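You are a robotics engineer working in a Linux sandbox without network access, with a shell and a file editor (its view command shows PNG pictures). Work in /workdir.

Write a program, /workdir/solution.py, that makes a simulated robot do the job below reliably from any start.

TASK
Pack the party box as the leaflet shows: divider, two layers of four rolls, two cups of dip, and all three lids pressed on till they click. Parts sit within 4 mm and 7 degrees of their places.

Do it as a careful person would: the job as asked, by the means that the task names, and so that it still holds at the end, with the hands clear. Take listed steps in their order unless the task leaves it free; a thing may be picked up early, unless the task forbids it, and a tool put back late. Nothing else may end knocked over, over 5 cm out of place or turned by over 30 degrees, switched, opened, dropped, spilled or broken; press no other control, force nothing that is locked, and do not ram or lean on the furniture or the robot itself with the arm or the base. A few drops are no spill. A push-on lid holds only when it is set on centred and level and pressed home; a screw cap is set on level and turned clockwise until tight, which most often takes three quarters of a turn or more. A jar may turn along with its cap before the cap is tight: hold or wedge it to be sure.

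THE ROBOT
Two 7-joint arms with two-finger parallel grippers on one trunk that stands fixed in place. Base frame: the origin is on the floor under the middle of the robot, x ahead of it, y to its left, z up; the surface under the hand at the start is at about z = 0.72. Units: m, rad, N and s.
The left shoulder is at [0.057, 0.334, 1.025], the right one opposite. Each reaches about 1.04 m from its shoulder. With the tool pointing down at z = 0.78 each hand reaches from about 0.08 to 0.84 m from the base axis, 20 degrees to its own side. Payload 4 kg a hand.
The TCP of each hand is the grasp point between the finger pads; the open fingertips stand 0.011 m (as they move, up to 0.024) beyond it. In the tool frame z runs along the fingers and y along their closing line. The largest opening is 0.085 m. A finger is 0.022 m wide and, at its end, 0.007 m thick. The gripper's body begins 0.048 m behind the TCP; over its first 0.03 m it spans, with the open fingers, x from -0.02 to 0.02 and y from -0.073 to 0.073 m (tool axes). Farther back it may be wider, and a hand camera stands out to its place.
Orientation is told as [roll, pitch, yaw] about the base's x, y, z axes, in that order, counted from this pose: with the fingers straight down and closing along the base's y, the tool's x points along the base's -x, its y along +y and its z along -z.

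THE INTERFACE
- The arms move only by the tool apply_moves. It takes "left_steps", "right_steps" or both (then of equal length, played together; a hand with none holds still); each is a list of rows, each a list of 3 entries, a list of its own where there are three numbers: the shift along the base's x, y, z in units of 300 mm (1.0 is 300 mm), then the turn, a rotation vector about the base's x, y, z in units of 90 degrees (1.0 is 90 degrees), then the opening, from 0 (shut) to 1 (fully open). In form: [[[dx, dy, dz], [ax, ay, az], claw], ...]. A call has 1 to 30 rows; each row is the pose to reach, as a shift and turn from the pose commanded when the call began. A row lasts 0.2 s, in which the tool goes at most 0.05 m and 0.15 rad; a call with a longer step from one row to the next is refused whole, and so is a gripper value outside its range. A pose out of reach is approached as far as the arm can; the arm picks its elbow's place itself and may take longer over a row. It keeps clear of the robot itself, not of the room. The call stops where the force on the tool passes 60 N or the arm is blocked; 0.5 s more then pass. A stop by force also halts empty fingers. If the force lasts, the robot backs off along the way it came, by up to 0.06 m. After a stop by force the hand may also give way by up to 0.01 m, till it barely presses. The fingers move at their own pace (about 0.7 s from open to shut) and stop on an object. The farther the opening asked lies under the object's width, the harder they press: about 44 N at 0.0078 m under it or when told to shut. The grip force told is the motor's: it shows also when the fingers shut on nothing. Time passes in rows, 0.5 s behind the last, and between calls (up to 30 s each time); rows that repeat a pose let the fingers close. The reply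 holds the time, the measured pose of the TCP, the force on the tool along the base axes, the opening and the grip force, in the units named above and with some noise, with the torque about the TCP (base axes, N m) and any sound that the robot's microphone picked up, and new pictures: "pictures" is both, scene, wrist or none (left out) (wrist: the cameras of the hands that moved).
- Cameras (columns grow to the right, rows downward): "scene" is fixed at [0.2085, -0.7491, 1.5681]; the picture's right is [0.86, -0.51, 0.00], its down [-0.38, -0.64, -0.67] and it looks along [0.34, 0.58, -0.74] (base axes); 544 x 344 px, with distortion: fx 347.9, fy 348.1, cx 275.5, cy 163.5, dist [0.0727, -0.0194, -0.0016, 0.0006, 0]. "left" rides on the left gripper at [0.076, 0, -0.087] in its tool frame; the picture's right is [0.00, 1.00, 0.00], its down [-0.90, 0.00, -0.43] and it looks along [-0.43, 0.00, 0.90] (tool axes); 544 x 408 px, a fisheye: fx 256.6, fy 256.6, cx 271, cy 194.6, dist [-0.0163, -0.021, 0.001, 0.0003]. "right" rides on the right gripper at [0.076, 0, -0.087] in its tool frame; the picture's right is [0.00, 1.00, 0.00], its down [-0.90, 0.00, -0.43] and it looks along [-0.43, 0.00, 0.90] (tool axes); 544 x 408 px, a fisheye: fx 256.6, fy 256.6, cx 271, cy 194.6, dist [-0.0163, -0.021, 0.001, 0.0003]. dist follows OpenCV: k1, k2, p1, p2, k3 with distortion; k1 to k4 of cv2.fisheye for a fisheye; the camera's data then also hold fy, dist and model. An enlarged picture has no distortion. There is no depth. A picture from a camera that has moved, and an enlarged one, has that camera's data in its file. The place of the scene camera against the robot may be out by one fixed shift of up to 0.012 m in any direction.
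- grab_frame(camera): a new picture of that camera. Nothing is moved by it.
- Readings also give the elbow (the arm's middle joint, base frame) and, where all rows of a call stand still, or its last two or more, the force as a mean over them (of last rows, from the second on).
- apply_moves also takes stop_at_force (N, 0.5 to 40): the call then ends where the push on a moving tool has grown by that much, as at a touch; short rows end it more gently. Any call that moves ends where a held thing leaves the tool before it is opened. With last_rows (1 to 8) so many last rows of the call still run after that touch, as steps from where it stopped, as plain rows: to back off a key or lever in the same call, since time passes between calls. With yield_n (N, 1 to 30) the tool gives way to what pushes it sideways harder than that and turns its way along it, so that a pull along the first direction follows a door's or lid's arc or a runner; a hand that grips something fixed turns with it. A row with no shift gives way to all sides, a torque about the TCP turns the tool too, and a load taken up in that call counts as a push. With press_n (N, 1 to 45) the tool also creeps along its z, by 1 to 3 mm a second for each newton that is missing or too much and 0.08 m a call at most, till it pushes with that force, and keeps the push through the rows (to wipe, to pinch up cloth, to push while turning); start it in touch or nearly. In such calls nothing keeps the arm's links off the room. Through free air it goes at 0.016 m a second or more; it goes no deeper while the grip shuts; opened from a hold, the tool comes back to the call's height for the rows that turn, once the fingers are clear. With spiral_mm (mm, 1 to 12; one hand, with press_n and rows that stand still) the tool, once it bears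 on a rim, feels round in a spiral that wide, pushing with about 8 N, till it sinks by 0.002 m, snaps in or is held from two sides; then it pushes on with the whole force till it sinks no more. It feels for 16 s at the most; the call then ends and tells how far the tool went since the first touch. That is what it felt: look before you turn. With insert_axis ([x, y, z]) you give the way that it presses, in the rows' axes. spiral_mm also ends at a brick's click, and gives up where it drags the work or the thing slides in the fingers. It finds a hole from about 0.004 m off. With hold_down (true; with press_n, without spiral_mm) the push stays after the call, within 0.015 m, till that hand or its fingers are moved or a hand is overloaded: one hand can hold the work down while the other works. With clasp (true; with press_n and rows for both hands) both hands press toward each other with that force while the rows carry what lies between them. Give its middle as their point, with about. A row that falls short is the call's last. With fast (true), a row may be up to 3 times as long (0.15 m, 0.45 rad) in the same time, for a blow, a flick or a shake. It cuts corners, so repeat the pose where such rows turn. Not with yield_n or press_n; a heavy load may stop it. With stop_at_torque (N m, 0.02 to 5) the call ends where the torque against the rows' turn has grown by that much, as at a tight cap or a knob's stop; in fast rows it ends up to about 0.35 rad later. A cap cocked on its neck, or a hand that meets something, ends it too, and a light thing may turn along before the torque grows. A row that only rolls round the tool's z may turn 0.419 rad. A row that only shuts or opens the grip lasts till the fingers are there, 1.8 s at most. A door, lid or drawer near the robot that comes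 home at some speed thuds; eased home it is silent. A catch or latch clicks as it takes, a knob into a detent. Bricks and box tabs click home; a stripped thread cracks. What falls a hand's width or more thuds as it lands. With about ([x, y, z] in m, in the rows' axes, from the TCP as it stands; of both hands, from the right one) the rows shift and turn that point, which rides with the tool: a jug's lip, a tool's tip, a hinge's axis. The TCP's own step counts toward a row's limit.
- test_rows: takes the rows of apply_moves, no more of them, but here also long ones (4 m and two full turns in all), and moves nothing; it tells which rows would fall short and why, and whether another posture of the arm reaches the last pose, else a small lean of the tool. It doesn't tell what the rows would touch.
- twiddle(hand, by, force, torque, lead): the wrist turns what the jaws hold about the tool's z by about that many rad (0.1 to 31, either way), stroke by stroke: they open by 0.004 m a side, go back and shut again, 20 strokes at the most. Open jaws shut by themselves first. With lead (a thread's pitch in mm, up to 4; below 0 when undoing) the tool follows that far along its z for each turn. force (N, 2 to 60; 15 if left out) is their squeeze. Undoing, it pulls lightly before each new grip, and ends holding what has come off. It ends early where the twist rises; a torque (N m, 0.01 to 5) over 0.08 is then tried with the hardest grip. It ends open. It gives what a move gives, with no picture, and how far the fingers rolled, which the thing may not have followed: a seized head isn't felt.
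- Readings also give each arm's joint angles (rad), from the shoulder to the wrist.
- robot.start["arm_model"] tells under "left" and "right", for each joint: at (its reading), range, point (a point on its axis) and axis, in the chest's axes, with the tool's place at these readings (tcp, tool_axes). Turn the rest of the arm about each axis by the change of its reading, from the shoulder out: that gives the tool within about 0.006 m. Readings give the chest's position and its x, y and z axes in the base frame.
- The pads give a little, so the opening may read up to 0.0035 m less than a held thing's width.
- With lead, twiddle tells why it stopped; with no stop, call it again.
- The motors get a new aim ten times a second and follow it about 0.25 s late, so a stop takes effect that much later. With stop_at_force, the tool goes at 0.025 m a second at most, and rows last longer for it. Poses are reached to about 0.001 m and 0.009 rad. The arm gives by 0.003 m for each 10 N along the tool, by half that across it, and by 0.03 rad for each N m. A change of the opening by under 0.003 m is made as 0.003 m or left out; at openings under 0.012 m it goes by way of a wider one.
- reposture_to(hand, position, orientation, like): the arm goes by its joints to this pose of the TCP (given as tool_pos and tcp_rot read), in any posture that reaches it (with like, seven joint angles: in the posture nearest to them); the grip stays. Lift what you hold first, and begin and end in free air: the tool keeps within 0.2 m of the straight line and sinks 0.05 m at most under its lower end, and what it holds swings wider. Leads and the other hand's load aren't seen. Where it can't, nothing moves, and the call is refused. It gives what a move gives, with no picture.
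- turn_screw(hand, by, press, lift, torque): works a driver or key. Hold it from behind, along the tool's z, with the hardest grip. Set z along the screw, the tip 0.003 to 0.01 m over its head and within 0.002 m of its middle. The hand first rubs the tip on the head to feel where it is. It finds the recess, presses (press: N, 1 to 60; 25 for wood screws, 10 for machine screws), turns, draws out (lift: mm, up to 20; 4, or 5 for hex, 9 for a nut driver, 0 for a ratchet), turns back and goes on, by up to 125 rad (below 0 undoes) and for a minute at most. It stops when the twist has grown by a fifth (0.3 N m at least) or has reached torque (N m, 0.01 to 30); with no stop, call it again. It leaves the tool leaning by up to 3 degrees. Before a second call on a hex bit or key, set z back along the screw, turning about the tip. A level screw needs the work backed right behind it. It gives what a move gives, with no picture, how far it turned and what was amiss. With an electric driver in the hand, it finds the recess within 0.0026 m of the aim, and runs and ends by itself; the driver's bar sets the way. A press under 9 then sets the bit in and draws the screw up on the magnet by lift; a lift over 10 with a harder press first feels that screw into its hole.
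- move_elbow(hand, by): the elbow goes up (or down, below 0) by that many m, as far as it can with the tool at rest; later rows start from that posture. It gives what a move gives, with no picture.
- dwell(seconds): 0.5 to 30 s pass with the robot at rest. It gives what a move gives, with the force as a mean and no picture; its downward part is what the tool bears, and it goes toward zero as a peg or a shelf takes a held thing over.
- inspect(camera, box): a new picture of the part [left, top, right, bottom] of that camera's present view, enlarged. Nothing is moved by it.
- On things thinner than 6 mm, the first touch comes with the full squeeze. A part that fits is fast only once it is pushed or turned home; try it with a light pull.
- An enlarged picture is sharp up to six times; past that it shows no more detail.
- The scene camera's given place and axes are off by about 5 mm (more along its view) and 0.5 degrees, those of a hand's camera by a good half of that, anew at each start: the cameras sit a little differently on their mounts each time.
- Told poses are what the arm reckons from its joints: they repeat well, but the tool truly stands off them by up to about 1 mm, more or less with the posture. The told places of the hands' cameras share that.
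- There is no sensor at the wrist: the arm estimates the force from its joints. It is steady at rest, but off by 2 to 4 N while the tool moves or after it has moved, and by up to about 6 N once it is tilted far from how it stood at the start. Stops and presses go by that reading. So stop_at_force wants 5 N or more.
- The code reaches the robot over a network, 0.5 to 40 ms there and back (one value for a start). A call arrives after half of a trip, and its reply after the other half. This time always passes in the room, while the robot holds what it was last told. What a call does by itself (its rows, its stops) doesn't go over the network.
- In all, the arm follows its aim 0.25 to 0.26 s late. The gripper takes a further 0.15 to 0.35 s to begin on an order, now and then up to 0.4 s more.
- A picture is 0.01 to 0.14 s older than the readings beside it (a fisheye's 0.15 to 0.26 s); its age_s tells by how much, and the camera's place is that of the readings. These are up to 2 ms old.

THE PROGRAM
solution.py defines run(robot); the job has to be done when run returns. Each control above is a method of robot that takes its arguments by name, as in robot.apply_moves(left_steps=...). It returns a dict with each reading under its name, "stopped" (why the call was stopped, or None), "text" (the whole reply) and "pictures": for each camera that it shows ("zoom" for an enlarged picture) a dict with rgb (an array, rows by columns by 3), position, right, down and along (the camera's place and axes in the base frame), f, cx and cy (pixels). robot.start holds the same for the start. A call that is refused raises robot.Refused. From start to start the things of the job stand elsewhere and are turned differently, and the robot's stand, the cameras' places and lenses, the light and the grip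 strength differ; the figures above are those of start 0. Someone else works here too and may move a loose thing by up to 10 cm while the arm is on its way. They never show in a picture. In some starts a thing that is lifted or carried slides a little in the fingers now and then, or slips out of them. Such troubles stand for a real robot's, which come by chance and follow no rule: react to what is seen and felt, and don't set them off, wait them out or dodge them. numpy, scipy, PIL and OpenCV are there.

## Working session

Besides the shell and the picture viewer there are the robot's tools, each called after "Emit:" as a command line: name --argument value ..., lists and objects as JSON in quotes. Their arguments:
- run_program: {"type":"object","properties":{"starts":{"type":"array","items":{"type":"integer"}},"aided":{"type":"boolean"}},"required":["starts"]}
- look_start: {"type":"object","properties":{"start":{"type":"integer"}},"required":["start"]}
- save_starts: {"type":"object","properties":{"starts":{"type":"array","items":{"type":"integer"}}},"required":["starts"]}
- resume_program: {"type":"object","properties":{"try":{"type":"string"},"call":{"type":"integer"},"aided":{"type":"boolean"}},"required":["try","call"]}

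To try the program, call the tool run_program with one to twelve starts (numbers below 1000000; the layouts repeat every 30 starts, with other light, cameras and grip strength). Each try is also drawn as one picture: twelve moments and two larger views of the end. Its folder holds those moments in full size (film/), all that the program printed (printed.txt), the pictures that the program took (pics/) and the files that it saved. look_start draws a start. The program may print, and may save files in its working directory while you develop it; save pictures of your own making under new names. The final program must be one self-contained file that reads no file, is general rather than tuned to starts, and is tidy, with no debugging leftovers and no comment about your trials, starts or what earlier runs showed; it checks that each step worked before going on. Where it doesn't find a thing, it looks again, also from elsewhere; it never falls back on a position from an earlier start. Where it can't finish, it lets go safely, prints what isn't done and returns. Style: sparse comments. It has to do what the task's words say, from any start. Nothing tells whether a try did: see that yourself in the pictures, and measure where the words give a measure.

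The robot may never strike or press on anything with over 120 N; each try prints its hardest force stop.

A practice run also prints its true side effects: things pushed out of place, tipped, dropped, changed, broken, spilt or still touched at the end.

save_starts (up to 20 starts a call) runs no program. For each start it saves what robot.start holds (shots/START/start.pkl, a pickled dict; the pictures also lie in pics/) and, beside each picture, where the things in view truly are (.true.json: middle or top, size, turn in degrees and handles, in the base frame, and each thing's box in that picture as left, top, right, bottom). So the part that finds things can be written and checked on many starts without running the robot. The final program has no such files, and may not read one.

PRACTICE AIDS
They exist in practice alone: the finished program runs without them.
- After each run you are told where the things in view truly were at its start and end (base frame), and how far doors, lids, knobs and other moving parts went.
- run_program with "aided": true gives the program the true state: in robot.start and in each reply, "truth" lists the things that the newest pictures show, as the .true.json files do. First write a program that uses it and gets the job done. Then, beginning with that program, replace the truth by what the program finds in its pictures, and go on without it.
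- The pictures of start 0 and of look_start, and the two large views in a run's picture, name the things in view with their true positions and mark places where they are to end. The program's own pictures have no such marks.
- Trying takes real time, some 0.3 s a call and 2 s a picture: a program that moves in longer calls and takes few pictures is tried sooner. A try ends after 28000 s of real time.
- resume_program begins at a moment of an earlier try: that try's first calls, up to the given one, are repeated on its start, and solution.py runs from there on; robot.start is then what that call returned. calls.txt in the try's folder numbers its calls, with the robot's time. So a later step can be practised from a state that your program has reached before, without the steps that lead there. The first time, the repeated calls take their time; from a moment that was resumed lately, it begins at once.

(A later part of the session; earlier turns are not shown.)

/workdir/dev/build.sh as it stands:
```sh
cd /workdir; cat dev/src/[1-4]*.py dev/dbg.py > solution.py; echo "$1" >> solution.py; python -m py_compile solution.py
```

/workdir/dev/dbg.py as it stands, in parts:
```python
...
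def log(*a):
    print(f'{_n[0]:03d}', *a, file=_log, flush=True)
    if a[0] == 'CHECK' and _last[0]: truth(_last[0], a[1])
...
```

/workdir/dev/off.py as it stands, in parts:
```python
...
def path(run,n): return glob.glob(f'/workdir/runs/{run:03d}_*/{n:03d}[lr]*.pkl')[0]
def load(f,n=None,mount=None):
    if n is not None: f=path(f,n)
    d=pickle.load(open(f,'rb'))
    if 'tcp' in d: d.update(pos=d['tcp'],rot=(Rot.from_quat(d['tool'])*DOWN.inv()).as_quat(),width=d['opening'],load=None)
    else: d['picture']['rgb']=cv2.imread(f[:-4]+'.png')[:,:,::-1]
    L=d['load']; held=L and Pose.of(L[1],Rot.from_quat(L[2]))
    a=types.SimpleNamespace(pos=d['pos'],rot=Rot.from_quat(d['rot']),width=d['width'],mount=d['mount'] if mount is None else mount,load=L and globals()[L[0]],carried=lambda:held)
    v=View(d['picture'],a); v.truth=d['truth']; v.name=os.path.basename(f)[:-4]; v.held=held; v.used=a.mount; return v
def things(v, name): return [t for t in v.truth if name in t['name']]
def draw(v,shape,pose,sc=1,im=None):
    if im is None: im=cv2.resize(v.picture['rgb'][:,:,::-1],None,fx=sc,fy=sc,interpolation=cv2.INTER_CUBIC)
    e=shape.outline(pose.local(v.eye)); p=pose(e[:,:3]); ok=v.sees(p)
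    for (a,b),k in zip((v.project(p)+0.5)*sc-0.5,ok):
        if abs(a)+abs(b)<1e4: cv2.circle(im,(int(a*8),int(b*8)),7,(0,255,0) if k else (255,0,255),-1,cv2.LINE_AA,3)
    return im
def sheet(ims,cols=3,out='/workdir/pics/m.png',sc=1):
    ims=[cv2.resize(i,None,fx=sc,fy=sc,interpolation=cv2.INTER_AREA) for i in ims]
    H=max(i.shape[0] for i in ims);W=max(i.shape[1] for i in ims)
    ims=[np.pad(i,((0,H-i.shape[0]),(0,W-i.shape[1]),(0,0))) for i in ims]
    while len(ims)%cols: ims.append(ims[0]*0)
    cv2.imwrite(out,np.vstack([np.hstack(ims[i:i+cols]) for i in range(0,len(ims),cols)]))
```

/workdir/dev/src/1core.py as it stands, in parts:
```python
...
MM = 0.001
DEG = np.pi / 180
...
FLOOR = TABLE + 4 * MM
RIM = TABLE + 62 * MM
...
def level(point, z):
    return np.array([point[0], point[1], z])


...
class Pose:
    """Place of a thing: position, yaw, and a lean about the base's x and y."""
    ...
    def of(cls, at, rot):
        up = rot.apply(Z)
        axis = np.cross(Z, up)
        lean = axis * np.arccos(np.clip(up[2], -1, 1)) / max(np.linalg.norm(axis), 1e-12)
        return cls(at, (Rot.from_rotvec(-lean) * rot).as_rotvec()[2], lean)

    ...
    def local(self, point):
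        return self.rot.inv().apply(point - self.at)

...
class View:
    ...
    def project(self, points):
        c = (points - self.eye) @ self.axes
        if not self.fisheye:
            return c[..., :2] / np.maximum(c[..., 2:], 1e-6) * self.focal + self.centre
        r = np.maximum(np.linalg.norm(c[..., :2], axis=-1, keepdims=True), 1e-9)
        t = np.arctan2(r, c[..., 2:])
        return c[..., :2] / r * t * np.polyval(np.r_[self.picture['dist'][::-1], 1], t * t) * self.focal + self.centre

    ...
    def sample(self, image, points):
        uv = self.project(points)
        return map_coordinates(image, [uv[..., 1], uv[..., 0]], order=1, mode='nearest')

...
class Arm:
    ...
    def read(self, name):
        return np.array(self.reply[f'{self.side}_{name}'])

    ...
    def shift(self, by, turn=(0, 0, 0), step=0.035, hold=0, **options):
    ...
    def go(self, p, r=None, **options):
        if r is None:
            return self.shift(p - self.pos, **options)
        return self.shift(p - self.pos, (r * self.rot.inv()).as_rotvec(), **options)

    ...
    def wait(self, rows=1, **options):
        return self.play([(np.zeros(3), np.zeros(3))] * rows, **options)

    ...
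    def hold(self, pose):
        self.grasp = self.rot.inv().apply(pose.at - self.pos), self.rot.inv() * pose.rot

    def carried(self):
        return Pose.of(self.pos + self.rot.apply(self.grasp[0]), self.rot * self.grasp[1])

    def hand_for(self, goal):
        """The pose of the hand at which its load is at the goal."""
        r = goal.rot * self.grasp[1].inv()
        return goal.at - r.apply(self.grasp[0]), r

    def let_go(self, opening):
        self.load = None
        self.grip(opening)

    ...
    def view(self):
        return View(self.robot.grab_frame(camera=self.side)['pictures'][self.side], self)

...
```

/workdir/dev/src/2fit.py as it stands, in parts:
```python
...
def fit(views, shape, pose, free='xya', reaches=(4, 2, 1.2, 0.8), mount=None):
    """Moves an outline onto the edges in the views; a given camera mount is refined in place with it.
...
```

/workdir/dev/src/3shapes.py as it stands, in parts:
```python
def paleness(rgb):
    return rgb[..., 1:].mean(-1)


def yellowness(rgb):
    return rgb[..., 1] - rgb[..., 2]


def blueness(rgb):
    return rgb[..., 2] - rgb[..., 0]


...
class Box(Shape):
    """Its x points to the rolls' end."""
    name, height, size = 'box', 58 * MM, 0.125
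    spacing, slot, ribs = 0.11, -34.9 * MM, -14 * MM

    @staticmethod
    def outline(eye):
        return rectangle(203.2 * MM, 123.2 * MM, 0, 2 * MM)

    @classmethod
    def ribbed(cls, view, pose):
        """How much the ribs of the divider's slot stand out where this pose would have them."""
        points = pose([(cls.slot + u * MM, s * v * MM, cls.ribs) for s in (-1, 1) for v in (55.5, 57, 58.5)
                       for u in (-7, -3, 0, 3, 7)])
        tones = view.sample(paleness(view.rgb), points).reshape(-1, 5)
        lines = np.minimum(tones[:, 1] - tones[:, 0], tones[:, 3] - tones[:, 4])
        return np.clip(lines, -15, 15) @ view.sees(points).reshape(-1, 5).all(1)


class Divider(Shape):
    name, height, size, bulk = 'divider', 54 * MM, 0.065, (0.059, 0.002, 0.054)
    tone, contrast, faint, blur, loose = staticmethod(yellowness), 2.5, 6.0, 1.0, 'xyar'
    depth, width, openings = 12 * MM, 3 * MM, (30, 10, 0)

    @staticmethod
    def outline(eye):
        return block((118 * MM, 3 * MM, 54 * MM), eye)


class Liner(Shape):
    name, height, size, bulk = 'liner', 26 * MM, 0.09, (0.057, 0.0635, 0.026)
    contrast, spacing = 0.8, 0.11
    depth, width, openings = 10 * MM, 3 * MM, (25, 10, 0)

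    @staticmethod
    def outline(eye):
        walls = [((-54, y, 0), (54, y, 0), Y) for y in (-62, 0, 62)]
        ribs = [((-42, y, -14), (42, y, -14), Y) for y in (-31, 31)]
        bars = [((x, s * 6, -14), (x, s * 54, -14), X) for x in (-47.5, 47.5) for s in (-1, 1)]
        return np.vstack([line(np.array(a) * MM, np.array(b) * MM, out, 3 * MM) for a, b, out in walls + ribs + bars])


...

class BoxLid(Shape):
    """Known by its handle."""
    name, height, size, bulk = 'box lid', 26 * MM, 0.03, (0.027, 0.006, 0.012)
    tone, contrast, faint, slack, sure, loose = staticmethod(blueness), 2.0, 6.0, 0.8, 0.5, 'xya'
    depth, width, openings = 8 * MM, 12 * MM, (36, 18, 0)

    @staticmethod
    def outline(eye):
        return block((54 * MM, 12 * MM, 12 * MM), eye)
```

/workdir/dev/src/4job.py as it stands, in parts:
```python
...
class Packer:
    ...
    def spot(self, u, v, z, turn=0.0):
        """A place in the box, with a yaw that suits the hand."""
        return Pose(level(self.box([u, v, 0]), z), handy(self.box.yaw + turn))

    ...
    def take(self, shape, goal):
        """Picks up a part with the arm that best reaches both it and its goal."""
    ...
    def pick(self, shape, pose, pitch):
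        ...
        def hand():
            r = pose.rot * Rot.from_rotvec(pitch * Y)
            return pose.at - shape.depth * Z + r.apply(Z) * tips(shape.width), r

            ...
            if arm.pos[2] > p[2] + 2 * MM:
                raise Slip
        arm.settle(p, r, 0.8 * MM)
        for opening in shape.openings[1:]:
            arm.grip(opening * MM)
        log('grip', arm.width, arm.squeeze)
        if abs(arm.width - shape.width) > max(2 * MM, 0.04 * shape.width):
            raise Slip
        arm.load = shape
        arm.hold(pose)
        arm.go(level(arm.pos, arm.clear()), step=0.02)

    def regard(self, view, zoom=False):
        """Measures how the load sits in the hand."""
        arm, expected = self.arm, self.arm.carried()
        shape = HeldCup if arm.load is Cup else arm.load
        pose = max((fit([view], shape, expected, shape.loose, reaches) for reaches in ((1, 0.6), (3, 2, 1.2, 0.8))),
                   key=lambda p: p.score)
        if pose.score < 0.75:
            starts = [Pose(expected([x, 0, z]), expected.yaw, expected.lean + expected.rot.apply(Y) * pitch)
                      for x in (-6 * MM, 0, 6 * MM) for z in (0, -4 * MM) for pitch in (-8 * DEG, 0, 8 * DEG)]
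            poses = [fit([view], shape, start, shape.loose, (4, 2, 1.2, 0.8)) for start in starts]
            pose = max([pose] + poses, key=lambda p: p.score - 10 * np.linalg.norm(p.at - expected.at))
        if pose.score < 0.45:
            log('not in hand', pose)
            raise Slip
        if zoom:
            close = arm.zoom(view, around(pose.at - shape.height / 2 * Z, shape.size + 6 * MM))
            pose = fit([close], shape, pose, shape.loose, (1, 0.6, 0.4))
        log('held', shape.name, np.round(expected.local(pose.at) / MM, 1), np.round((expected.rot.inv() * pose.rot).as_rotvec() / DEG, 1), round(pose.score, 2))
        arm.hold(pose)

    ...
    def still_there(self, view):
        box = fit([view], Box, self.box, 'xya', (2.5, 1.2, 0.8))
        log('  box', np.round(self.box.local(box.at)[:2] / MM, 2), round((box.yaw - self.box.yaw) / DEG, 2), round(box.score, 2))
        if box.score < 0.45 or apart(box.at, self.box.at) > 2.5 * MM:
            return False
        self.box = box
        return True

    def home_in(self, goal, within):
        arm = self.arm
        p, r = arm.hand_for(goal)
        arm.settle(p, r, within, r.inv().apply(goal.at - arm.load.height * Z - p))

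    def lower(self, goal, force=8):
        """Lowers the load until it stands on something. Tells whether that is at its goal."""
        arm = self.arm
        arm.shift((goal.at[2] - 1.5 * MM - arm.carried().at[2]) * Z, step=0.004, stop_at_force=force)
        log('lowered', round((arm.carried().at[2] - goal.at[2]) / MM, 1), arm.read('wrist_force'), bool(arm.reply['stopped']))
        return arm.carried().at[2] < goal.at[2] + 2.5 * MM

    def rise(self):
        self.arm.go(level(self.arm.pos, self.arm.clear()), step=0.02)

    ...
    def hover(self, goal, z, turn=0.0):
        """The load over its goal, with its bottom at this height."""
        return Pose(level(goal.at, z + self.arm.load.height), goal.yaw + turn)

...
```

View /workdir/pics/m.png

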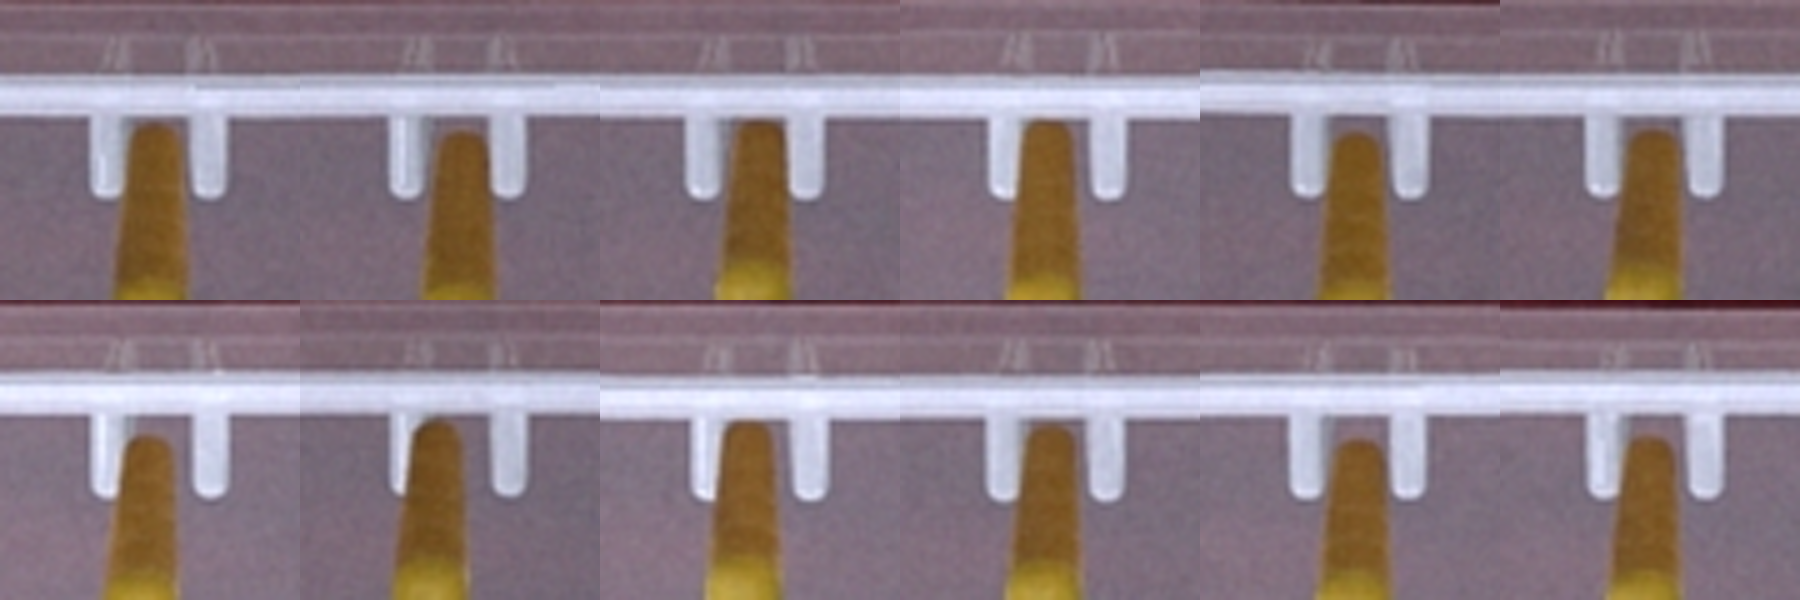

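```bash
cd /workdir; python - <<'E'
f='dev/src/2fit.py'; s=open(f).read()
s=s.replace('''def blueness(rgb):''','''def yellow_share(rgb):
    return 200 * yellowness(rgb) / (rgb[..., 1] + rgb[..., 2] + 20)


def blueness(rgb):''')
open(f,'w').write(s)
f='dev/src/3shapes.py'; s=open(f).read()
s=s.replace("0.11, -34.9 * MM, -14 * MM","0.11, -35 * MM, -14 * MM")
s=s.replace("tone, contrast, faint, blur, loose = staticmethod(yellowness), 2.5, 6.0, 1.0, 'xyar'","tone, contrast, faint, blur, sure, loose = staticmethod(yellowness), 2.5, 6.0, 1.0, 0.75, 'xya'")
s=s.replace('''class Liner(Shape):''','''class HeldDivider(Divider):
    """The fingers shade it."""
    tone = staticmethod(yellow_share)


class Liner(Shape):''')
s=s.replace('''class BoxLid(Shape):''','''IN_HAND = {Divider: HeldDivider, Cup: HeldCup}


class BoxLid(Shape):''')
open(f,'w').write(s)
f='dev/src/4job.py'; s=open(f).read()
s=s.replace("shape = HeldCup if arm.load is Cup else arm.load","shape = IN_HAND.get(arm.load, arm.load)")
s=s.replace('''        arm.hold(pose)

    def bring''','''        arm.hold(pose)
        return close if zoom else view

    def bring''')
s=s.replace('''        arm.load = shape
        arm.hold(pose)
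''','''        arm.load = shape
        arm.hold(pose if shape.width > 15 * MM else Pose.of(pose.at, arm.rot * Rot.from_rotvec(-pitch * Y)))
''')
open(f,'w').write(s)
E
cat > dev/x_sp.py <<'E'
SKIP=('liner','roll','cup','box lid')
def _div(self):
    def aim(): return self.spot(Box.slot, 0, FLOOR + Divider.height, np.pi / 2)
    self.take(Divider, aim()); arm=self.arm; low = RIM + Box.ribs + 4 * MM
    self.regard(self.bring(aim), zoom=True)
    arm.go(*arm.hand_for(self.hover(aim(), RIM + 4 * MM, 20 * DEG)))
    self.lower(self.hover(aim(), low + 1.5 * MM, 20 * DEG))
    arm.go(*arm.hand_for(self.hover(aim(), low)))
    for miss,yw in ((0,0),(0,0),(0,0),(1.2,0),(-1.2,0),(0,.8),(1,-.8),(0,0)):
        arm.wait(2); view = arm.view(); self.still_there(view); self.still_there(self.regard(view, zoom=True))
        v = self.box.local(arm.carried().at)[1]
        goal = self.spot(Box.slot + miss * MM, v, FLOOR + Divider.height, np.pi / 2+yw*DEG)
        self.home_in(self.hover(goal, low), 0.25 * MM)
        ends=lambda: [round(float(self.box.local(arm.carried()([s*.059,0,-.054]))[0])*1e3,2) for s in (-1,1)]
        log('TRY',miss,yw,ends(),arm.reply['clock'])
        self.lower(goal); log('  ends',ends())
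        if arm.carried().at[2]>goal.at[2]+.015:
            arm.wait(3,press_n=8,spiral_mm=2); log('  spiral',round((arm.carried().at[2]-goal.at[2])*1e3,1),ends(),arm.reply['clock'],arm.reply['stopped'],[l for l in arm.reply['text'].split('\n') if 'touch' in l or 'spiral' in l])
        arm.shift((low + Divider.height - arm.carried().at[2]) * Z,step=.01)
    self.lower(aim()); arm.let_go(.015); self.rise()
Packer.divider=_div
E
bash dev/build.sh "$(cat dev/x_sp.py)"
```

```text
(no output)
```

Emit:
run_program --starts '[0]' --aided true

```text
start 0: the program crashed; ended at 0 s after 0 calls; force stops 0; side effects: none; picture: runs/025_start0/film.png
truly, at the start (base frame, m): party box middle [0.577, -0.145, 0.751], turned -84.0 degrees; divider middle [0.505, -0.537, 0.751], turned -90.0 degrees; fluted liner middle [0.668, -0.345, 0.737], turned -90.0 degrees; fried party roll middle [0.667, 0.275, 0.734], turned 0.0 degrees; fried party roll middle [0.667, 0.22, 0.734], turned 0.0 degrees; fried party roll middle [0.667, 0.165, 0.734], turned 0.0 degrees; fried party roll middle [0.667, 0.11, 0.734], turned 0.0 degrees; fluted liner middle [0.668, -0.495, 0.737], turned -90.0 degrees; fried party roll middle [0.56, 0.275, 0.734], turned 0.0 degrees; fried party roll middle [0.56, 0.22, 0.734], turned 0.0 degrees; fried party roll middle [0.56, 0.165, 0.734], turned 0.0 degrees; fried party roll middle [0.56, 0.11, 0.734], turned 0.0 degrees; dip cup middle [0.468, 0.269, 0.742], turned -90.0 degrees; dip cup middle [0.468, 0.196, 0.742], turned -90.0 degrees; cup lid middle [0.468, 0.123, 0.728], turned -90.0 degrees; cup lid middle [0.468, 0.05, 0.728], turned -90.0 degrees
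truly, at the end (base frame, m): party box middle [0.577, -0.145, 0.751], turned -84.0 degrees; divider middle [0.505, -0.537, 0.751], turned -90.0 degrees; fluted liner middle [0.668, -0.345, 0.737], turned -90.0 degrees; fried party roll middle [0.667, 0.275, 0.734], turned 0.0 degrees; fried party roll middle [0.667, 0.22, 0.734], turned 0.0 degrees; fried party roll middle [0.667, 0.165, 0.734], turned 0.0 degrees; fried party roll middle [0.667, 0.11, 0.734], turned 0.0 degrees; fluted liner middle [0.668, -0.495, 0.737], turned -90.0 degrees; fried party roll middle [0.56, 0.275, 0.734], turned 0.0 degrees; fried party roll middle [0.56, 0.22, 0.734], turned 0.0 degrees; fried party roll middle [0.56, 0.165, 0.734], turned 0.0 degrees; fried party roll middle [0.56, 0.11, 0.734], turned 0.0 degrees; dip cup middle [0.468, 0.269, 0.742], turned -90.0 degrees; dip cup middle [0.468, 0.196, 0.742], turned -90.0 degrees; cup lid middle [0.468, 0.123, 0.728], turned -90.0 degrees; cup lid middle [0.468, 0.05, 0.728], turned -90.0 degrees
Traceback (most recent call last):
  File "solution.py", line 531, in <module>
    class HeldDivider(Divider):
  File "solution.py", line 533, in HeldDivider
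    tone = staticmethod(yellow_share)
                        ^^^^^^^^^^^^
NameError: name 'yellow_share' is not defined
```

```bash
cd /workdir; cut -c1-420 $(ls -d runs/* | tail -1)/log.txt | tail -n +7
```

```text
cut: runs/025_start0/log.txt: No such file or directory
```

```bash
cd /workdir; python - <<'E'
f='dev/src/3shapes.py'; s=open(f).read()
s=s.replace('''def blueness(rgb):''','''def yellow_share(rgb):
    return 200 * yellowness(rgb) / (rgb[..., 1] + rgb[..., 2] + 20)


def blueness(rgb):''')
open(f,'w').write(s)
E
cat > dev/build.sh <<'E'
cd /workdir; cat dev/src/[1-4]*.py dev/dbg.py > solution.py; echo "$1" >> solution.py
cd /tmp && python - <<'P'
import runpy,builtins,dis,types
g=runpy.run_path('/workdir/solution.py')
def walk(c):
    for i in dis.get_instructions(c):
        if i.opname=='LOAD_GLOBAL' and i.argval not in g and not hasattr(builtins,i.argval): print('UNDEFINED',i.argval,c.co_name)
    for k in c.co_consts:
        if isinstance(k,types.CodeType): walk(k)
walk(compile(open('/workdir/solution.py').read(),'s','exec'))
P
E
cat > dev/l.sh <<'E'
# l.sh [run] [width]: log(s) of the last or given run
cd /workdir; r=${1:-$(ls runs | tail -1 | cut -c1-3)}; for d in runs/${r}_*; do echo "## $d"; cut -c1-${2:-200} $d/log.txt; done
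E
bash dev/build.sh "$(cat dev/x_sp.py)"
```

```text
(no output)
```

Emit:
run_program --starts '[0]'

```text
start 0: the program ran to its end; ended at 265 s after 141 calls; force stops 0; side effects: none; picture: runs/026_start0/film.png
truly, at the start (base frame, m): party box middle [0.577, -0.145, 0.751], turned -84.0 degrees; divider middle [0.505, -0.537, 0.751], turned -90.0 degrees; fluted liner middle [0.668, -0.345, 0.737], turned -90.0 degrees; fried party roll middle [0.667, 0.275, 0.734], turned 0.0 degrees; fried party roll middle [0.667, 0.22, 0.734], turned 0.0 degrees; fried party roll middle [0.667, 0.165, 0.734], turned 0.0 degrees; fried party roll middle [0.667, 0.11, 0.734], turned 0.0 degrees; fluted liner middle [0.668, -0.495, 0.737], turned -90.0 degrees; fried party roll middle [0.56, 0.275, 0.734], turned 0.0 degrees; fried party roll middle [0.56, 0.22, 0.734], turned 0.0 degrees; fried party roll middle [0.56, 0.165, 0.734], turned 0.0 degrees; fried party roll middle [0.56, 0.11, 0.734], turned 0.0 degrees; dip cup middle [0.468, 0.269, 0.742], turned -90.0 degrees; dip cup middle [0.468, 0.196, 0.742], turned -90.0 degrees; cup lid middle [0.468, 0.123, 0.728], turned -90.0 degrees; cup lid middle [0.468, 0.05, 0.728], turned -90.0 degrees
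truly, at the end (base frame, m): party box middle [0.579, -0.15, 0.751], turned -79.0 degrees; divider middle [0.583, -0.177, 0.79], turned -83.0 degrees; fluted liner middle [0.668, -0.345, 0.737], turned -90.0 degrees; fried party roll middle [0.667, 0.275, 0.734], turned 0.0 degrees; fried party roll middle [0.667, 0.22, 0.734], turned 0.0 degrees; fried party roll middle [0.667, 0.165, 0.734], turned 0.0 degrees; fried party roll middle [0.667, 0.11, 0.734], turned 0.0 degrees; fluted liner middle [0.668, -0.495, 0.737], turned -90.0 degrees; fried party roll middle [0.56, 0.275, 0.734], turned 0.0 degrees; fried party roll middle [0.56, 0.22, 0.734], turned 0.0 degrees; fried party roll middle [0.56, 0.165, 0.734], turned 0.0 degrees; fried party roll middle [0.56, 0.11, 0.734], turned 0.0 degrees; dip cup middle [0.468, 0.269, 0.742], turned -90.0 degrees; dip cup middle [0.468, 0.196, 0.742], turned -90.0 degrees; cup lid middle [0.468, 0.123, 0.728], turned -90.0 degrees; cup lid middle [0.468, 0.05, 0.728], turned -90.0 degrees
```

```bash
cd /workdir; bash dev/l.sh "" 420 | tail -n +8
```

```text
011 == divider 38.3
011 sighted divider 0 []
013 sighted divider 1 [[504.3 -538.7 778.0 a0.1 s1.00]]
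015 near divider [504.1 -538.1 778.0 a179.9 s1.00] [-0.2 -0.2  0. ] pitch 0
015 grip 0.0027 38.5
016 box [577.5 -146.5 782.0 a96.4 s1.00] 3.6081525735505413
016 held divider [0.1 1.3 0. ] [ 0.  -0.  -0.1] 0.88
017   box [ 0.15 -0.12] 0.05 0.97
018 held divider [-0.2 -0.2  0. ] [ 0.  0. -0.] 0.87
018 lowered -1.4 [-1.7  1.6 -1.3] False
019   box [-0.14  0.3 ] 0.04 0.9
020 held divider [ 0.6 -0.   0. ] [ 0.  0. -0.] 0.88
020   box [-0.2  -0.04] -0.05 0.97
020 TRY 0 0 [-35.05, -35.33] 96.6
020 lowered 43.4 [-1.8 -0.1 -2.1] True
020   ends [-34.73, -34.9]
020   spiral -0.2 [-33.45, -33.5] 106.3 stopped in row 3 (right hand): it sank and bears again, or is held from two sides; the commanded pose is now the measured one ['the right tool went since the first touch: [-0.0021, 0.0009, -0.0429]']
021   box [1.01 0.2 ] 0.2 0.99
022 held divider [0.  0.2 0. ] [ 0. -0. -0.] 0.9
022   box [-0.23  0.02] -0.04 1.0
022 TRY 0 0 [-34.85, -34.79] 112.7
022 lowered 0.0 [-2.7  2.7  3. ] False
022   ends [-35.11, -35.05]
023   box [0.24 1.03] -0.09 0.88
024 held divider [ 0.2 -0.2  0. ] [-0.  0.  0.] 0.88
024   box [-0.31 -0.05] -0.07 0.97
024 TRY 0 0 [-34.67, -34.89] 120.2
024 lowered 4.3 [-1.6  1.6  1.8] True
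024   ends [-35.15, -35.38]
025   box [-0.45  0.18] 0.06 1.0
026 held divider [-0.7  0.2 -0. ] [ 0. -0.  0.] 0.88
026   box [-0.16 -0.06] 0.04 1.0
026 TRY 1.2 0 [-33.73, -33.88] 128.2
026 lowered 48.1 [-2.2  2.1 -0.1] True
026   ends [-33.54, -33.7]
026   spiral 43.2 [-34.65, -35.16] 146.4 None ['the right tool went since the first touch: [0.003, -0.001, -0.0048]']
027   box [-2.48  2.41] 0.63 0.72
028 held divider [ 1.5 -0.2 -0.1] [-0.   0.   0.1] 0.89
028   box [-2.69  2.43] 0.57 1.0
028 TRY -1.2 0 [-36.43, -36.16] 152.9
028 lowered 48.4 [-1.1  1.5  1.4] True
028   ends [-36.38, -36.12]
028   spiral 42.7 [-37.77, -38.57] 171.1 None ['the right tool went since the first touch: [0.0015, -0.0014, -0.0055]']
029   box [-1.19  2.36] 1.61 0.85
030 held divider [-0.6  0.1  0.1] [ 0.   0.  -0.3] 0.89
030   box [-1.48  2.31] 1.54 0.97
030 TRY 0 0.8 [-34.19, -36.07] 187.7
030 lowered 47.0 [-1.   2.   0.4] True
030   ends [-34.23, -36.11]
030   spiral 43.2 [-35.98, -32.66] 206.0 None ['the right tool went since the first touch: [-0.0001, 0.0006, -0.0039]']
031   box [-0.91 -3.08] 2.33 0.57
032 held divider [-0.5 -0.1 -0. ] [-0.   0.   0.3] 0.83
032   box [-1.  -3.1] 2.26 0.63
032 TRY 1 -0.8 [-34.55, -33.12] 211.5
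032 lowered 44.1 [-2.5  2.   0.4] True
032   ends [-34.16, -32.73]
032   spiral 41.5 [-34.37, -33.76] 230.0 None ['the right tool went since the first touch: [0.0006, 0.0002, -0.002]']
033   box [-4.    0.89] -0.07 0.17
034 held divider [-4.2  0.2  0. ] [ 0.   0.  -0.3] 0.77
034   box [-1.65 -0.16] 0.59 0.0
034 TRY 0 0 [-34.83, -34.82] 237.4
034 lowered 41.7 [-1.1  1.8  1.3] True
034   ends [-34.91, -34.67]
034   spiral 40.8 [-34.58, -34.1] 255.8 None ['the right tool went since the first touch: [-0.0018, 0.0008, -0.0006]']
034 lowered 40.8 [-0.9  1.4 -0.5] True
```

```bash
cd /workdir; cat > dev/x_sp.py <<'E'
SKIP=('liner','roll','cup','box lid')
def _div(self):
    def aim(): return self.spot(Box.slot, 0, FLOOR + Divider.height, np.pi / 2)
    self.take(Divider, aim()); arm=self.arm; low = RIM + Box.ribs + 7 * MM
    self.regard(self.bring(aim), zoom=True)
    arm.go(*arm.hand_for(self.hover(aim(), RIM + 4 * MM, 20 * DEG)))
    self.lower(self.hover(aim(), low + 1.5 * MM, 20 * DEG))
    arm.go(*arm.hand_for(self.hover(aim(), low)))
    rng=np.random.default_rng(1); out=[]
    for i in range(24):
        miss=(0,-.3,.3,-.6,.6,0)[i%6]; v=(0,1,-1,.5)[i//6]*MM
        arm.wait(2); view = arm.view(); self.still_there(view); self.still_there(self.regard(view, zoom=True))
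        goal = self.spot(Box.slot + miss * MM, v, FLOOR + Divider.height, np.pi / 2)
        self.home_in(self.hover(goal, low), 0.25 * MM)
        ends=lambda: [round(float(self.box.local(arm.carried()([s*.059,0,-.054]))[0])*1e3+35,2) for s in (-1,1)]
        e=ends(); st=arm.shift(-12*MM*Z,step=.002,stop_at_force=6)
        log('TRY',miss,e,ends(),'v %.2f'%(self.box.local(arm.carried().at)[1]*1e3),'z %.1f'%(arm.carried().at[2]*1e3-54),'STOP' if st else 'in')
        arm.shift((low + Divider.height - arm.carried().at[2]) * Z,step=.01)
    self.lower(aim()); arm.let_go(.015); self.rise()
Packer.divider=_div
E
bash dev/build.sh "$(cat dev/x_sp.py)"
```

```text
(no output)
```

Emit:
run_program --starts '[0,3]' --aided true

```text
start 0: the program crashed; ended at 86 s after 42 calls; force stops 0; side effects: none; picture: runs/027_start0/film.png
truly, at the start (base frame, m): party box middle [0.577, -0.145, 0.751], turned -84.0 degrees; divider middle [0.505, -0.537, 0.751], turned -90.0 degrees; fluted liner middle [0.668, -0.345, 0.737], turned -90.0 degrees; fried party roll middle [0.667, 0.275, 0.734], turned 0.0 degrees; fried party roll middle [0.667, 0.22, 0.734], turned 0.0 degrees; fried party roll middle [0.667, 0.165, 0.734], turned 0.0 degrees; fried party roll middle [0.667, 0.11, 0.734], turned 0.0 degrees; fluted liner middle [0.668, -0.495, 0.737], turned -90.0 degrees; fried party roll middle [0.56, 0.275, 0.734], turned 0.0 degrees; fried party roll middle [0.56, 0.22, 0.734], turned 0.0 degrees; fried party roll middle [0.56, 0.165, 0.734], turned 0.0 degrees; fried party roll middle [0.56, 0.11, 0.734], turned 0.0 degrees; dip cup middle [0.468, 0.269, 0.742], turned -90.0 degrees; dip cup middle [0.468, 0.196, 0.742], turned -90.0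 degrees; cup lid middle [0.468, 0.123, 0.728], turned -90.0 degrees; cup lid middle [0.468, 0.05, 0.728], turned -90.0 degrees
truly, at the end (base frame, m): party box middle [0.577, -0.145, 0.751], turned -84.0 degrees; divider middle [0.505, -0.536, 0.751], turned -90.0 degrees; fluted liner middle [0.668, -0.345, 0.737], turned -90.0 degrees; fried party roll middle [0.667, 0.275, 0.734], turned 0.0 degrees; fried party roll middle [0.667, 0.22, 0.734], turned 0.0 degrees; fried party roll middle [0.667, 0.165, 0.734], turned 0.0 degrees; fried party roll middle [0.667, 0.11, 0.734], turned 0.0 degrees; fluted liner middle [0.668, -0.495, 0.737], turned -90.0 degrees; fried party roll middle [0.56, 0.275, 0.734], turned 0.0 degrees; fried party roll middle [0.56, 0.22, 0.734], turned 0.0 degrees; fried party roll middle [0.56, 0.165, 0.734], turned 0.0 degrees; fried party roll middle [0.56, 0.11, 0.734], turned 0.0 degrees; dip cup middle [0.468, 0.269, 0.742], turned -90.0 degrees; dip cup middle [0.468, 0.196, 0.742], turned -90.0 degrees; cup lid middle [0.468, 0.123, 0.728], turned -90.0 degrees; cup lid middle [0.468, 0.05, 0.728], turned -90.0 degrees
Traceback (most recent call last):
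  File "solution.py", line 1135, in run
    step(*arguments)
    ~~~~^^^^^^^^^^^^
  File "solution.py", line 1175, in _div
    self.take(Divider, aim()); arm=self.arm; low = RIM + Box.ribs + 7 * MM
    ~~~~~~~~~^^^^^^^^^^^^^^^^
  File "solution.py", line 785, in take
    self.pick(shape, pose, arm.pitch([pose.moved(0.03 * Z), goal.moved(0.04 * Z)]))
    ~~~~~~~~~^^^^^^^^^^^^^^^^^^^^^^^^^^^^^^^^^^^^^^^^^^^^^^^^^^^^^^^^^^^^^^^^^^^^^^
  File "solution.py", line 817, in pick
    arm.go(level(arm.pos, arm.clear()), step=0.02)
    ~~~~~~^^^^^^^^^^^^^^^^^^^^^^^^^^^^^^^^^^^^^^^^
  File "solution.py", line 227, in go
    return self.shift(p - self.pos, **options)
           ~~~~~~~~~~^^^^^^^^^^^^^^^^^^^^^^^^^
  File "solution.py", line 220, in shift
    stopped = self.play(rows + rows[-1:] * (0 if count else hold), **options)
  File "solution.py", line 210, in play
    raise Slip
<run_path>.Slip

start 3: the program ran to its end; ended at 363 s after 364 calls; force stops 0; side effects: none; picture: runs/027_start3/film.png
truly, at the start (base frame, m): party box middle [0.385, -0.13, 0.751], turned -90.0 degrees; divider middle [0.307, -0.529, 0.751], turned -88.0 degrees; fluted liner middle [0.464, -0.332, 0.737], turned -88.0 degrees; fried party roll middle [0.458, 0.274, 0.734], turned 1.0 degrees; fried party roll middle [0.459, 0.219, 0.734], turned 1.0 degrees; fried party roll middle [0.46, 0.164, 0.734], turned 1.0 degrees; fried party roll middle [0.461, 0.109, 0.734], turned 1.0 degrees; fluted liner middle [0.469, -0.482, 0.737], turned -88.0 degrees; fried party roll middle [0.351, 0.273, 0.734], turned 1.0 degrees; fried party roll middle [0.352, 0.218, 0.734], turned 1.0 degrees; fried party roll middle [0.353, 0.163, 0.734], turned 1.0 degrees; fried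 party roll middle [0.354, 0.108, 0.734], turned 1.0 degrees; dip cup middle [0.259, 0.266, 0.742], turned -89.0 degrees; dip cup middle [0.26, 0.193, 0.742], turned -89.0 degrees; cup lid middle [0.261, 0.12, 0.728], turned -89.0 degrees; cup lid middle [0.262, 0.047, 0.728], turned -89.0 degrees
truly, at the end (base frame, m): party box middle [0.397, -0.135, 0.751], turned -87.0 degrees; divider middle [0.4, -0.169, 0.791], turned -87.0 degrees; fluted liner middle [0.464, -0.332, 0.737], turned -88.0 degrees; fried party roll middle [0.458, 0.274, 0.734], turned 1.0 degrees; fried party roll middle [0.459, 0.219, 0.734], turned 1.0 degrees; fried party roll middle [0.46, 0.164, 0.734], turned 1.0 degrees; fried party roll middle [0.461, 0.109, 0.734], turned 1.0 degrees; fluted liner middle [0.469, -0.482, 0.737], turned -88.0 degrees; fried party roll middle [0.351, 0.273, 0.734], turned 1.0 degrees; fried party roll middle [0.352, 0.218, 0.734], turned 1.0 degrees; fried party roll middle [0.353, 0.163, 0.734], turned 1.0 degrees; fried party roll middle [0.354, 0.108, 0.734], turned 1.0 degrees; dip cup middle [0.259, 0.266, 0.742], turned -89.0 degrees; dip cup middle [0.26, 0.193, 0.742], turned -89.0 degrees; cup lid middle [0.261, 0.12, 0.728], turned -89.0 degrees; cup lid middle [0.262, 0.047, 0.728], turned -89.0 degrees
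```

```bash
cd /workdir; ls runs | tail -2; for d in $(ls -d runs/* | tail -2); do grep -E "TRY|mount|SLIP" $d/log.txt; done
```

```text
027_start0
027_start3
006 mount right [1.1 0.8 2.4] [ 0.14  0.09 -0.17] [577.2 -146.3 782.0 a96.5 s0.99] [1.   1.   0.99 1.   1.  ]
011 mount left [ 1.7  3.7 -3. ] [-0.15 -0.03  0.03] [578.4 -143.0 782.0 a96.4 s0.98] [1.   1.   0.99 0.97 1.  ]
007 mount right [-0.6 -0.4 -2.6] [-0.05  0.01 -0.03] [384.2 -130.2 782.0 a89.6 s1.00] [1. 1. 1. 1. 1.]
012 mount left [ 2.1 -1.4  6.2] [ 0.27 -0.    0.09] [384.2 -130.3 782.0 a90.0 s1.00] [1. 1. 1. 1. 1.]
021 TRY 0 [0.04, 0.14] [-0.36, -0.25] v -0.12 z 767.1 STOP
023 TRY -0.3 [-0.42, -0.45] [-0.41, -0.45] v -0.44 z 768.0 STOP
025 TRY 0.3 [0.22, 0.31] [0.42, 0.51] v -0.33 z 766.8 STOP
027 TRY -0.6 [-0.61, -0.82] [-0.39, -0.84] v -0.65 z 763.1 in
029 TRY 0.6 [0.73, 0.72] [0.63, 0.62] v -0.31 z 766.3 STOP
031 TRY 0 [0.18, -0.05] [0.08, -0.15] v -0.27 z 766.1 STOP
033 TRY 0 [0.05, 0.31] [-0.04, 0.22] v 1.19 z 765.7 STOP
035 TRY -0.3 [-0.46, -0.34] [-0.46, -0.35] v 0.40 z 763.1 in
037 TRY 0.3 [0.32, 0.32] [0.42, 0.41] v 0.24 z 765.9 STOP
039 TRY -0.6 [-0.73, -0.58] [-0.63, -0.48] v 1.06 z 762.8 in
041 TRY 0.6 [0.33, 0.37] [0.45, 0.25] v 0.62 z 765.4 STOP
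043 TRY 0 [-0.01, -0.09] [0.39, 0.3] v 0.30 z 765.1 STOP
045 TRY 0 [0.11, 0.17] [0.21, 0.27] v -1.27 z 765.2 STOP
047 TRY -0.3 [0.02, -0.23] [0.23, -0.03] v -1.16 z 764.9 STOP
049 TRY 0.3 [0.36, 0.31] [0.46, 0.4] v -1.50 z 765.0 STOP
051 TRY -0.6 [-0.4, -0.37] [-0.84, -0.81] v -1.03 z 762.8 in
053 TRY 0.6 [0.55, 0.56] [0.85, 0.86] v -1.11 z 770.2 STOP
055 TRY 0 [0.07, -0.11] [0.18, -0.24] v -1.21 z 765.0 STOP
057 TRY 0 [-0.09, 0.02] [-0.27, -0.16] v 0.82 z 762.8 in
059 TRY -0.3 [-0.51, -0.55] [-0.03, -0.07] v 0.03 z 765.0 STOP
061 TRY 0.3 [0.14, 0.13] [0.34, 0.33] v 0.21 z 764.9 STOP
063 TRY -0.6 [-0.64, -0.71] [-0.23, -0.3] v 0.43 z 770.1 STOP
065 TRY 0.6 [0.56, 0.53] [0.72, 0.68] v 0.16 z 770.0 STOP
067 TRY 0 [0.02, 0.06] [-0.07, 0.2] v -0.28 z 764.9 in
```

```bash
cd /workdir; cat > /tmp/a.py <<'E'
exec(open('/workdir/dev/off.py').read())
ims=[]
def ld(n): return load(glob.glob(f'/workdir/runs/027_start3/{n:03d}[lr]*.pkl')[0])
for n in (21,23,25,27,29,31,33,35,37,39,41,43):
    v=ld(n); t=things(v,'party box')[0]; d=things(v,'divider')[0]
    b=fit([ld(n-1)],Box,Pose(level(t['centre'],RIM),(t['yaw']+180)*DEG),'xya',(3,2.5,1.2,.8)); b=fit([v],Box,b,'xya',(1.2,.6))
    p=fit([v],HeldDivider,v.held,'xya',(1,.6,.4)); q=fit([v],HeldDivider,v.held,'xyar',(1,.6,.4))
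    us=np.arange(-41,-29,.05); prof=np.mean([v.sample(paleness(v.rgb),b(np.c_[us*MM,np.full(len(us),y*MM),np.full(len(us),-14*MM)])) for y in (-56,-57,-58)],0)
    g=gaussian_filter1d(prof,3,order=1); l=us[np.argmax(g*(us<-37.5))]; r=us[np.argmin(g*(us>-32))]
    print(n,'ribs %.2f'%((l+r)/2),[round(float(b.local(x([s*.059,0,-.054]))[0])*1e3+35,2) for x in (p,q) for s in (-1,1)],'hand y',(v.hand.local(p.at)*1e3).round(2),(v.hand.lean/DEG).round(2),d['foot_top_z'],d['tilt'])
    im=draw(v,Divider,p,5); c=(v.project(b([-.035,-.054,-.014]))*5).astype(int); ims.append(im[c[1]-120:c[1]+180,c[0]-150:c[0]+150])
sheet(ims,6)
E
python /tmp/a.py
```

```text
21 ribs -34.88 [0.33, 0.88, 0.23, 0.83] hand y [ -0.12   0.43 -12.5 ] [ 0.23  0.11 -0.  ] [0.775, 0.829] 0
23 ribs -34.90 [-0.29, 0.15, -0.38, 0.0] hand y [  0.3    0.44 -12.51] [ 0.06  0.29 -0.  ] [0.775, 0.83] 0
25 ribs -34.93 [-0.67, -0.2, -0.78, -0.37] hand y [ -0.14   0.53 -12.5 ] [ 0.17  0.23 -0.  ] [0.775, 0.83] 0
27 ribs -34.83 [0.39, 1.0, 0.22, 0.69] hand y [  0.46   0.37 -12.51] [ 0.17  0.29 -0.  ] [0.774, 0.831] 1
29 ribs -34.90 [-0.19, -0.56, -0.28, -0.7] hand y [  0.91   0.31 -12.51] [ 0.17  0.29 -0.  ] [0.774, 0.83] 1
31 ribs -34.95 [0.21, 1.04, 0.09, 0.84] hand y [  1.03   0.5  -12.51] [ 0.17  0.29 -0.  ] [0.774, 0.831] 1
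33 ribs -34.90 [0.15, 0.41, 0.08, 0.29] hand y [  0.86   0.32 -12.51] [ 0.17  0.29 -0.  ] [0.773, 0.831] 2
35 ribs -34.93 [0.04, 0.16, -0.07, -0.06] hand y [  1.2    0.35 -12.51] [ 0.17  0.29 -0.  ] [0.774, 0.832] 2
37 ribs -34.88 [-0.18, -0.18, -0.23, -0.28] hand y [  1.17   0.1  -12.51] [ 0.17  0.29 -0.  ] [0.773, 0.831] 2
39 ribs -34.95 [-0.14, -0.11, -0.2, -0.21] hand y [  1.35   0.46 -12.51] [ 0.17  0.29 -0.  ] [0.773, 0.831] 2
41 ribs -34.95 [-0.21, -0.76, -0.38, -0.92] hand y [  1.38   0.27 -12.51] [ 0.23  0.29 -0.  ] [0.773, 0.831] 2
43 ribs -34.88 [0.49, 0.41, 0.39, 0.23] hand y [  1.3    0.43 -12.51] [-0.    0.29  0.  ] [0.773, 0.831] 2
```

View /workdir/pics/m.png

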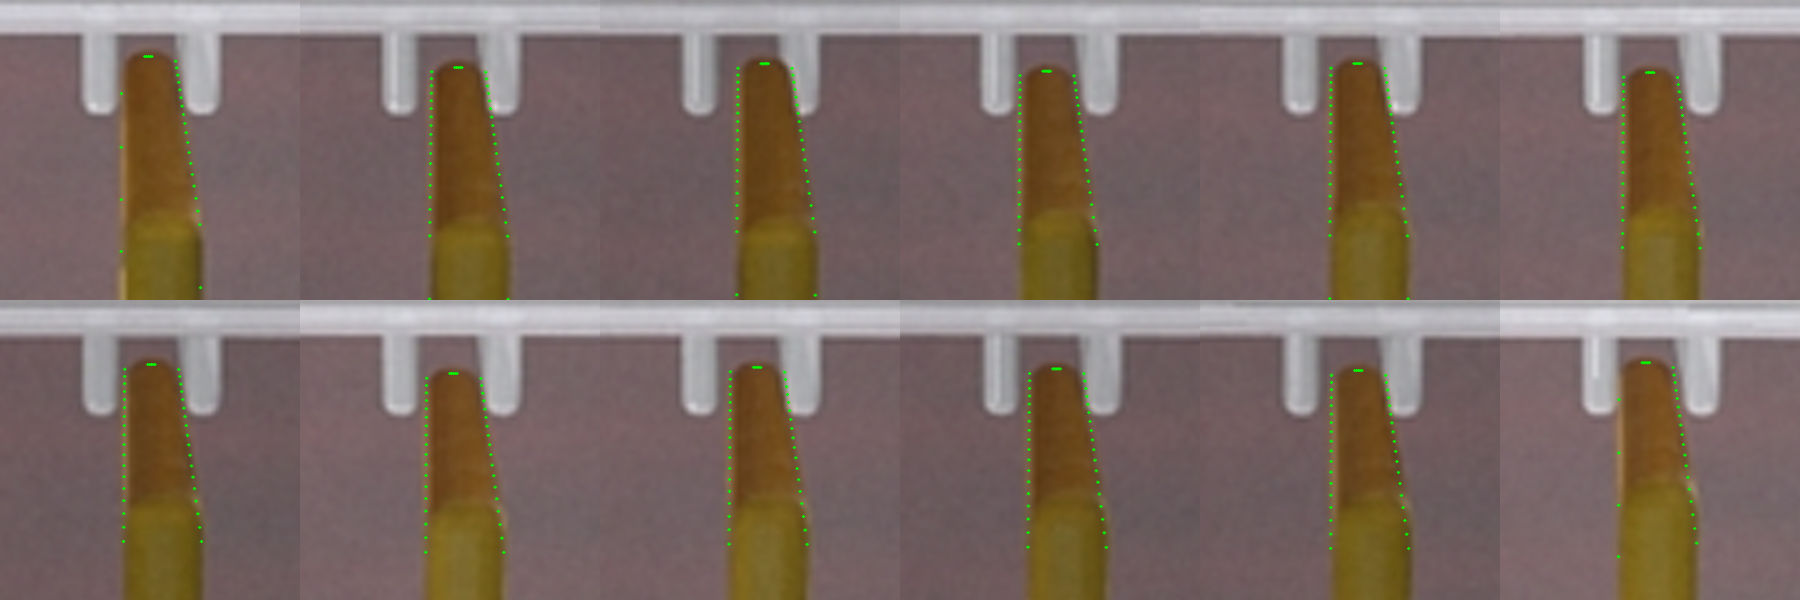

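```bash
cd /workdir; cat > /tmp/a.py <<'E'
exec(open('/workdir/dev/off.py').read())
def ld(n,r='027_start3'): return load(glob.glob(f'/workdir/runs/{r}/{n:03d}[lr]*.pkl')[0])
print(sorted(os.path.basename(f)[:-4] for f in glob.glob('/workdir/runs/027_start3/*.pkl'))[:22])
for r in ('027_start3','027_start0'):
 for n in (3,4,5,6,7,8,9,10,11):
    v=ld(n,r); t=things(v,'party box')[0]
    b=fit([v],Box,Pose(level(t['centre'],RIM),(t['yaw']+180)*DEG),'xyzarp',(7,4,2.5,1.2,.8)); o=[]
    for s in (-1,1):
        us=np.arange(-42,-28,.05); prof=np.mean([v.sample(paleness(v.rgb),b(np.c_[us*MM,np.full(len(us),s*y*MM),np.full(len(us),-14*MM)])) for y in (56,57,58)],0)
        g=gaussian_filter1d(prof,3,order=1); o.append(round((us[np.argmax(g*(us<-37.5))]+us[np.argmin(g*(us>-32))])/2,2))
    print(r,n,b,o)
for n in (21,23,25,27,29,31,33):
    v=ld(n); p=fit([v],HeldDivider,v.held,'xya',(1,.6,.4)); print(n,((v.hand.rot.inv()*p.rot).as_rotvec()/DEG).round(2))
v=ld(21); p=fit([v],HeldDivider,v.held,'xya',(1,.6,.4))
xs=np.arange(-58,60,.25); ys=np.arange(-5,5,.05)
G=p(np.stack([*np.meshgrid(xs*MM,ys*MM),np.zeros((len(ys),len(xs)))],-1).reshape(-1,3))
im=np.stack([v.sample(v.rgb[...,i],G).reshape(len(ys),len(xs)) for i in (2,1,0)],-1); im=np.clip(im*1.8,0,255).astype(np.uint8); im=cv2.resize(im,None,fx=3,fy=1.5)
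im[[105,195],::6]=(0,255,0)
t=v.sample(yellow_share(v.rgb),G).reshape(len(ys),len(xs)); t=cv2.resize(np.clip(t*2+60,0,255).astype(np.uint8),None,fx=3,fy=1.5); t=np.dstack([t]*3); t[[105,195],::6]=(0,255,0)
sheet([im,t],1)
E
python /tmp/a.py
```

```text
['001r_survey', '002r_survey', '003r_calibrate', '004r_calibrate', '005r_calibrate', '006r_calibrate', '007r_calibrate', '008l_calibrate', '009l_calibrate', '010l_calibrate', '011l_calibrate', '012l_calibrate', '013r_survey', '014r_survey', '015r_examine', '016r_pick', '017r_examine', '018r_bring', '019rz_regard', '020r__div', '021rz_regard', '022r__div']
027_start3 3 [383.05 -130.67 779.01 a89.58 l0.3,0.3 s1.00] [np.float64(-34.73), np.float64(-35.25)]
027_start3 4 [383.14 -129.26 779.48 a89.51 l0.1,-0.0 s1.00] [np.float64(-34.88), np.float64(-35.03)]
027_start3 5 [382.81 -130.98 780.15 a89.55 l0.1,0.1 s1.00] [np.float64(-34.95), np.float64(-34.55)]
027_start3 6 [384.39 -131.55 779.61 a89.54 l-0.1,0.5 s1.00] [np.float64(-34.78), np.float64(-34.93)]
027_start3 7 [382.89 -130.74 779.72 a89.59 l-0.1,0.1 s1.00] [np.float64(-35.2), np.float64(-33.88)]
027_start3 8 [383.96 -127.80 787.70 a90.04 l0.2,0.3 s1.00] [np.float64(-34.88), np.float64(-34.45)]
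027_start3 9 [386.42 -130.03 788.34 a90.02 l0.3,-0.1 s1.00] [np.float64(-34.93), np.float64(-34.98)]
027_start3 10 [384.81 -128.10 788.38 a90.07 l0.2,0.1 s1.00] [np.float64(-35.08), np.float64(-34.85)]
027_start3 11 [382.50 -129.33 788.37 a90.02 l-0.1,0.6 s1.00] [np.float64(-35.08), np.float64(-34.63)]
027_start0 3 [578.80 -147.05 783.79 a96.24 l0.1,-0.1 s1.00] [np.float64(-34.78), np.float64(-34.9)]
027_start0 4 [578.59 -145.05 783.88 a96.30 l-0.0,0.0 s0.99] [np.float64(-35.1), np.float64(-34.75)]
027_start0 5 [576.48 -144.69 783.59 a96.29 l-0.2,0.1 s1.00] [np.float64(-34.85), np.float64(-35.13)]
027_start0 6 [578.31 -145.05 784.06 a96.31 l-0.1,0.1 s1.00] [np.float64(-35.05), np.float64(-33.95)]
027_start0 7 [581.73 -141.40 776.85 a96.49 l0.1,0.3 s1.00] [np.float64(-35.6), np.float64(-34.73)]
027_start0 8 [580.89 -144.94 777.14 a96.41 l-0.1,-0.0 s1.00] [np.float64(-35.0), np.float64(-35.1)]
027_start0 9 [581.05 -141.49 777.72 a96.43 l-0.0,-0.2 s0.99] [np.float64(-35.15), np.float64(-34.93)]
027_start0 10 [578.23 -140.20 777.31 a96.45 l0.1,0.1 s0.97] [np.float64(-34.93), np.float64(-35.0)]
027_start0 11 [580.99 -141.36 777.84 a96.49 l-0.2,-0.1 s1.00] [np.float64(-35.18), np.float64(-35.18)]
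21 [ 0.    0.   -0.18]
23 [ 0.    0.   -0.13]
25 [ 0.    0.   -0.15]
27 [ 0.    0.   -0.29]
29 [ 0.    0.   -0.07]
31 [ 0.    0.   -0.17]
33 [ 0.    0.   -0.27]
```

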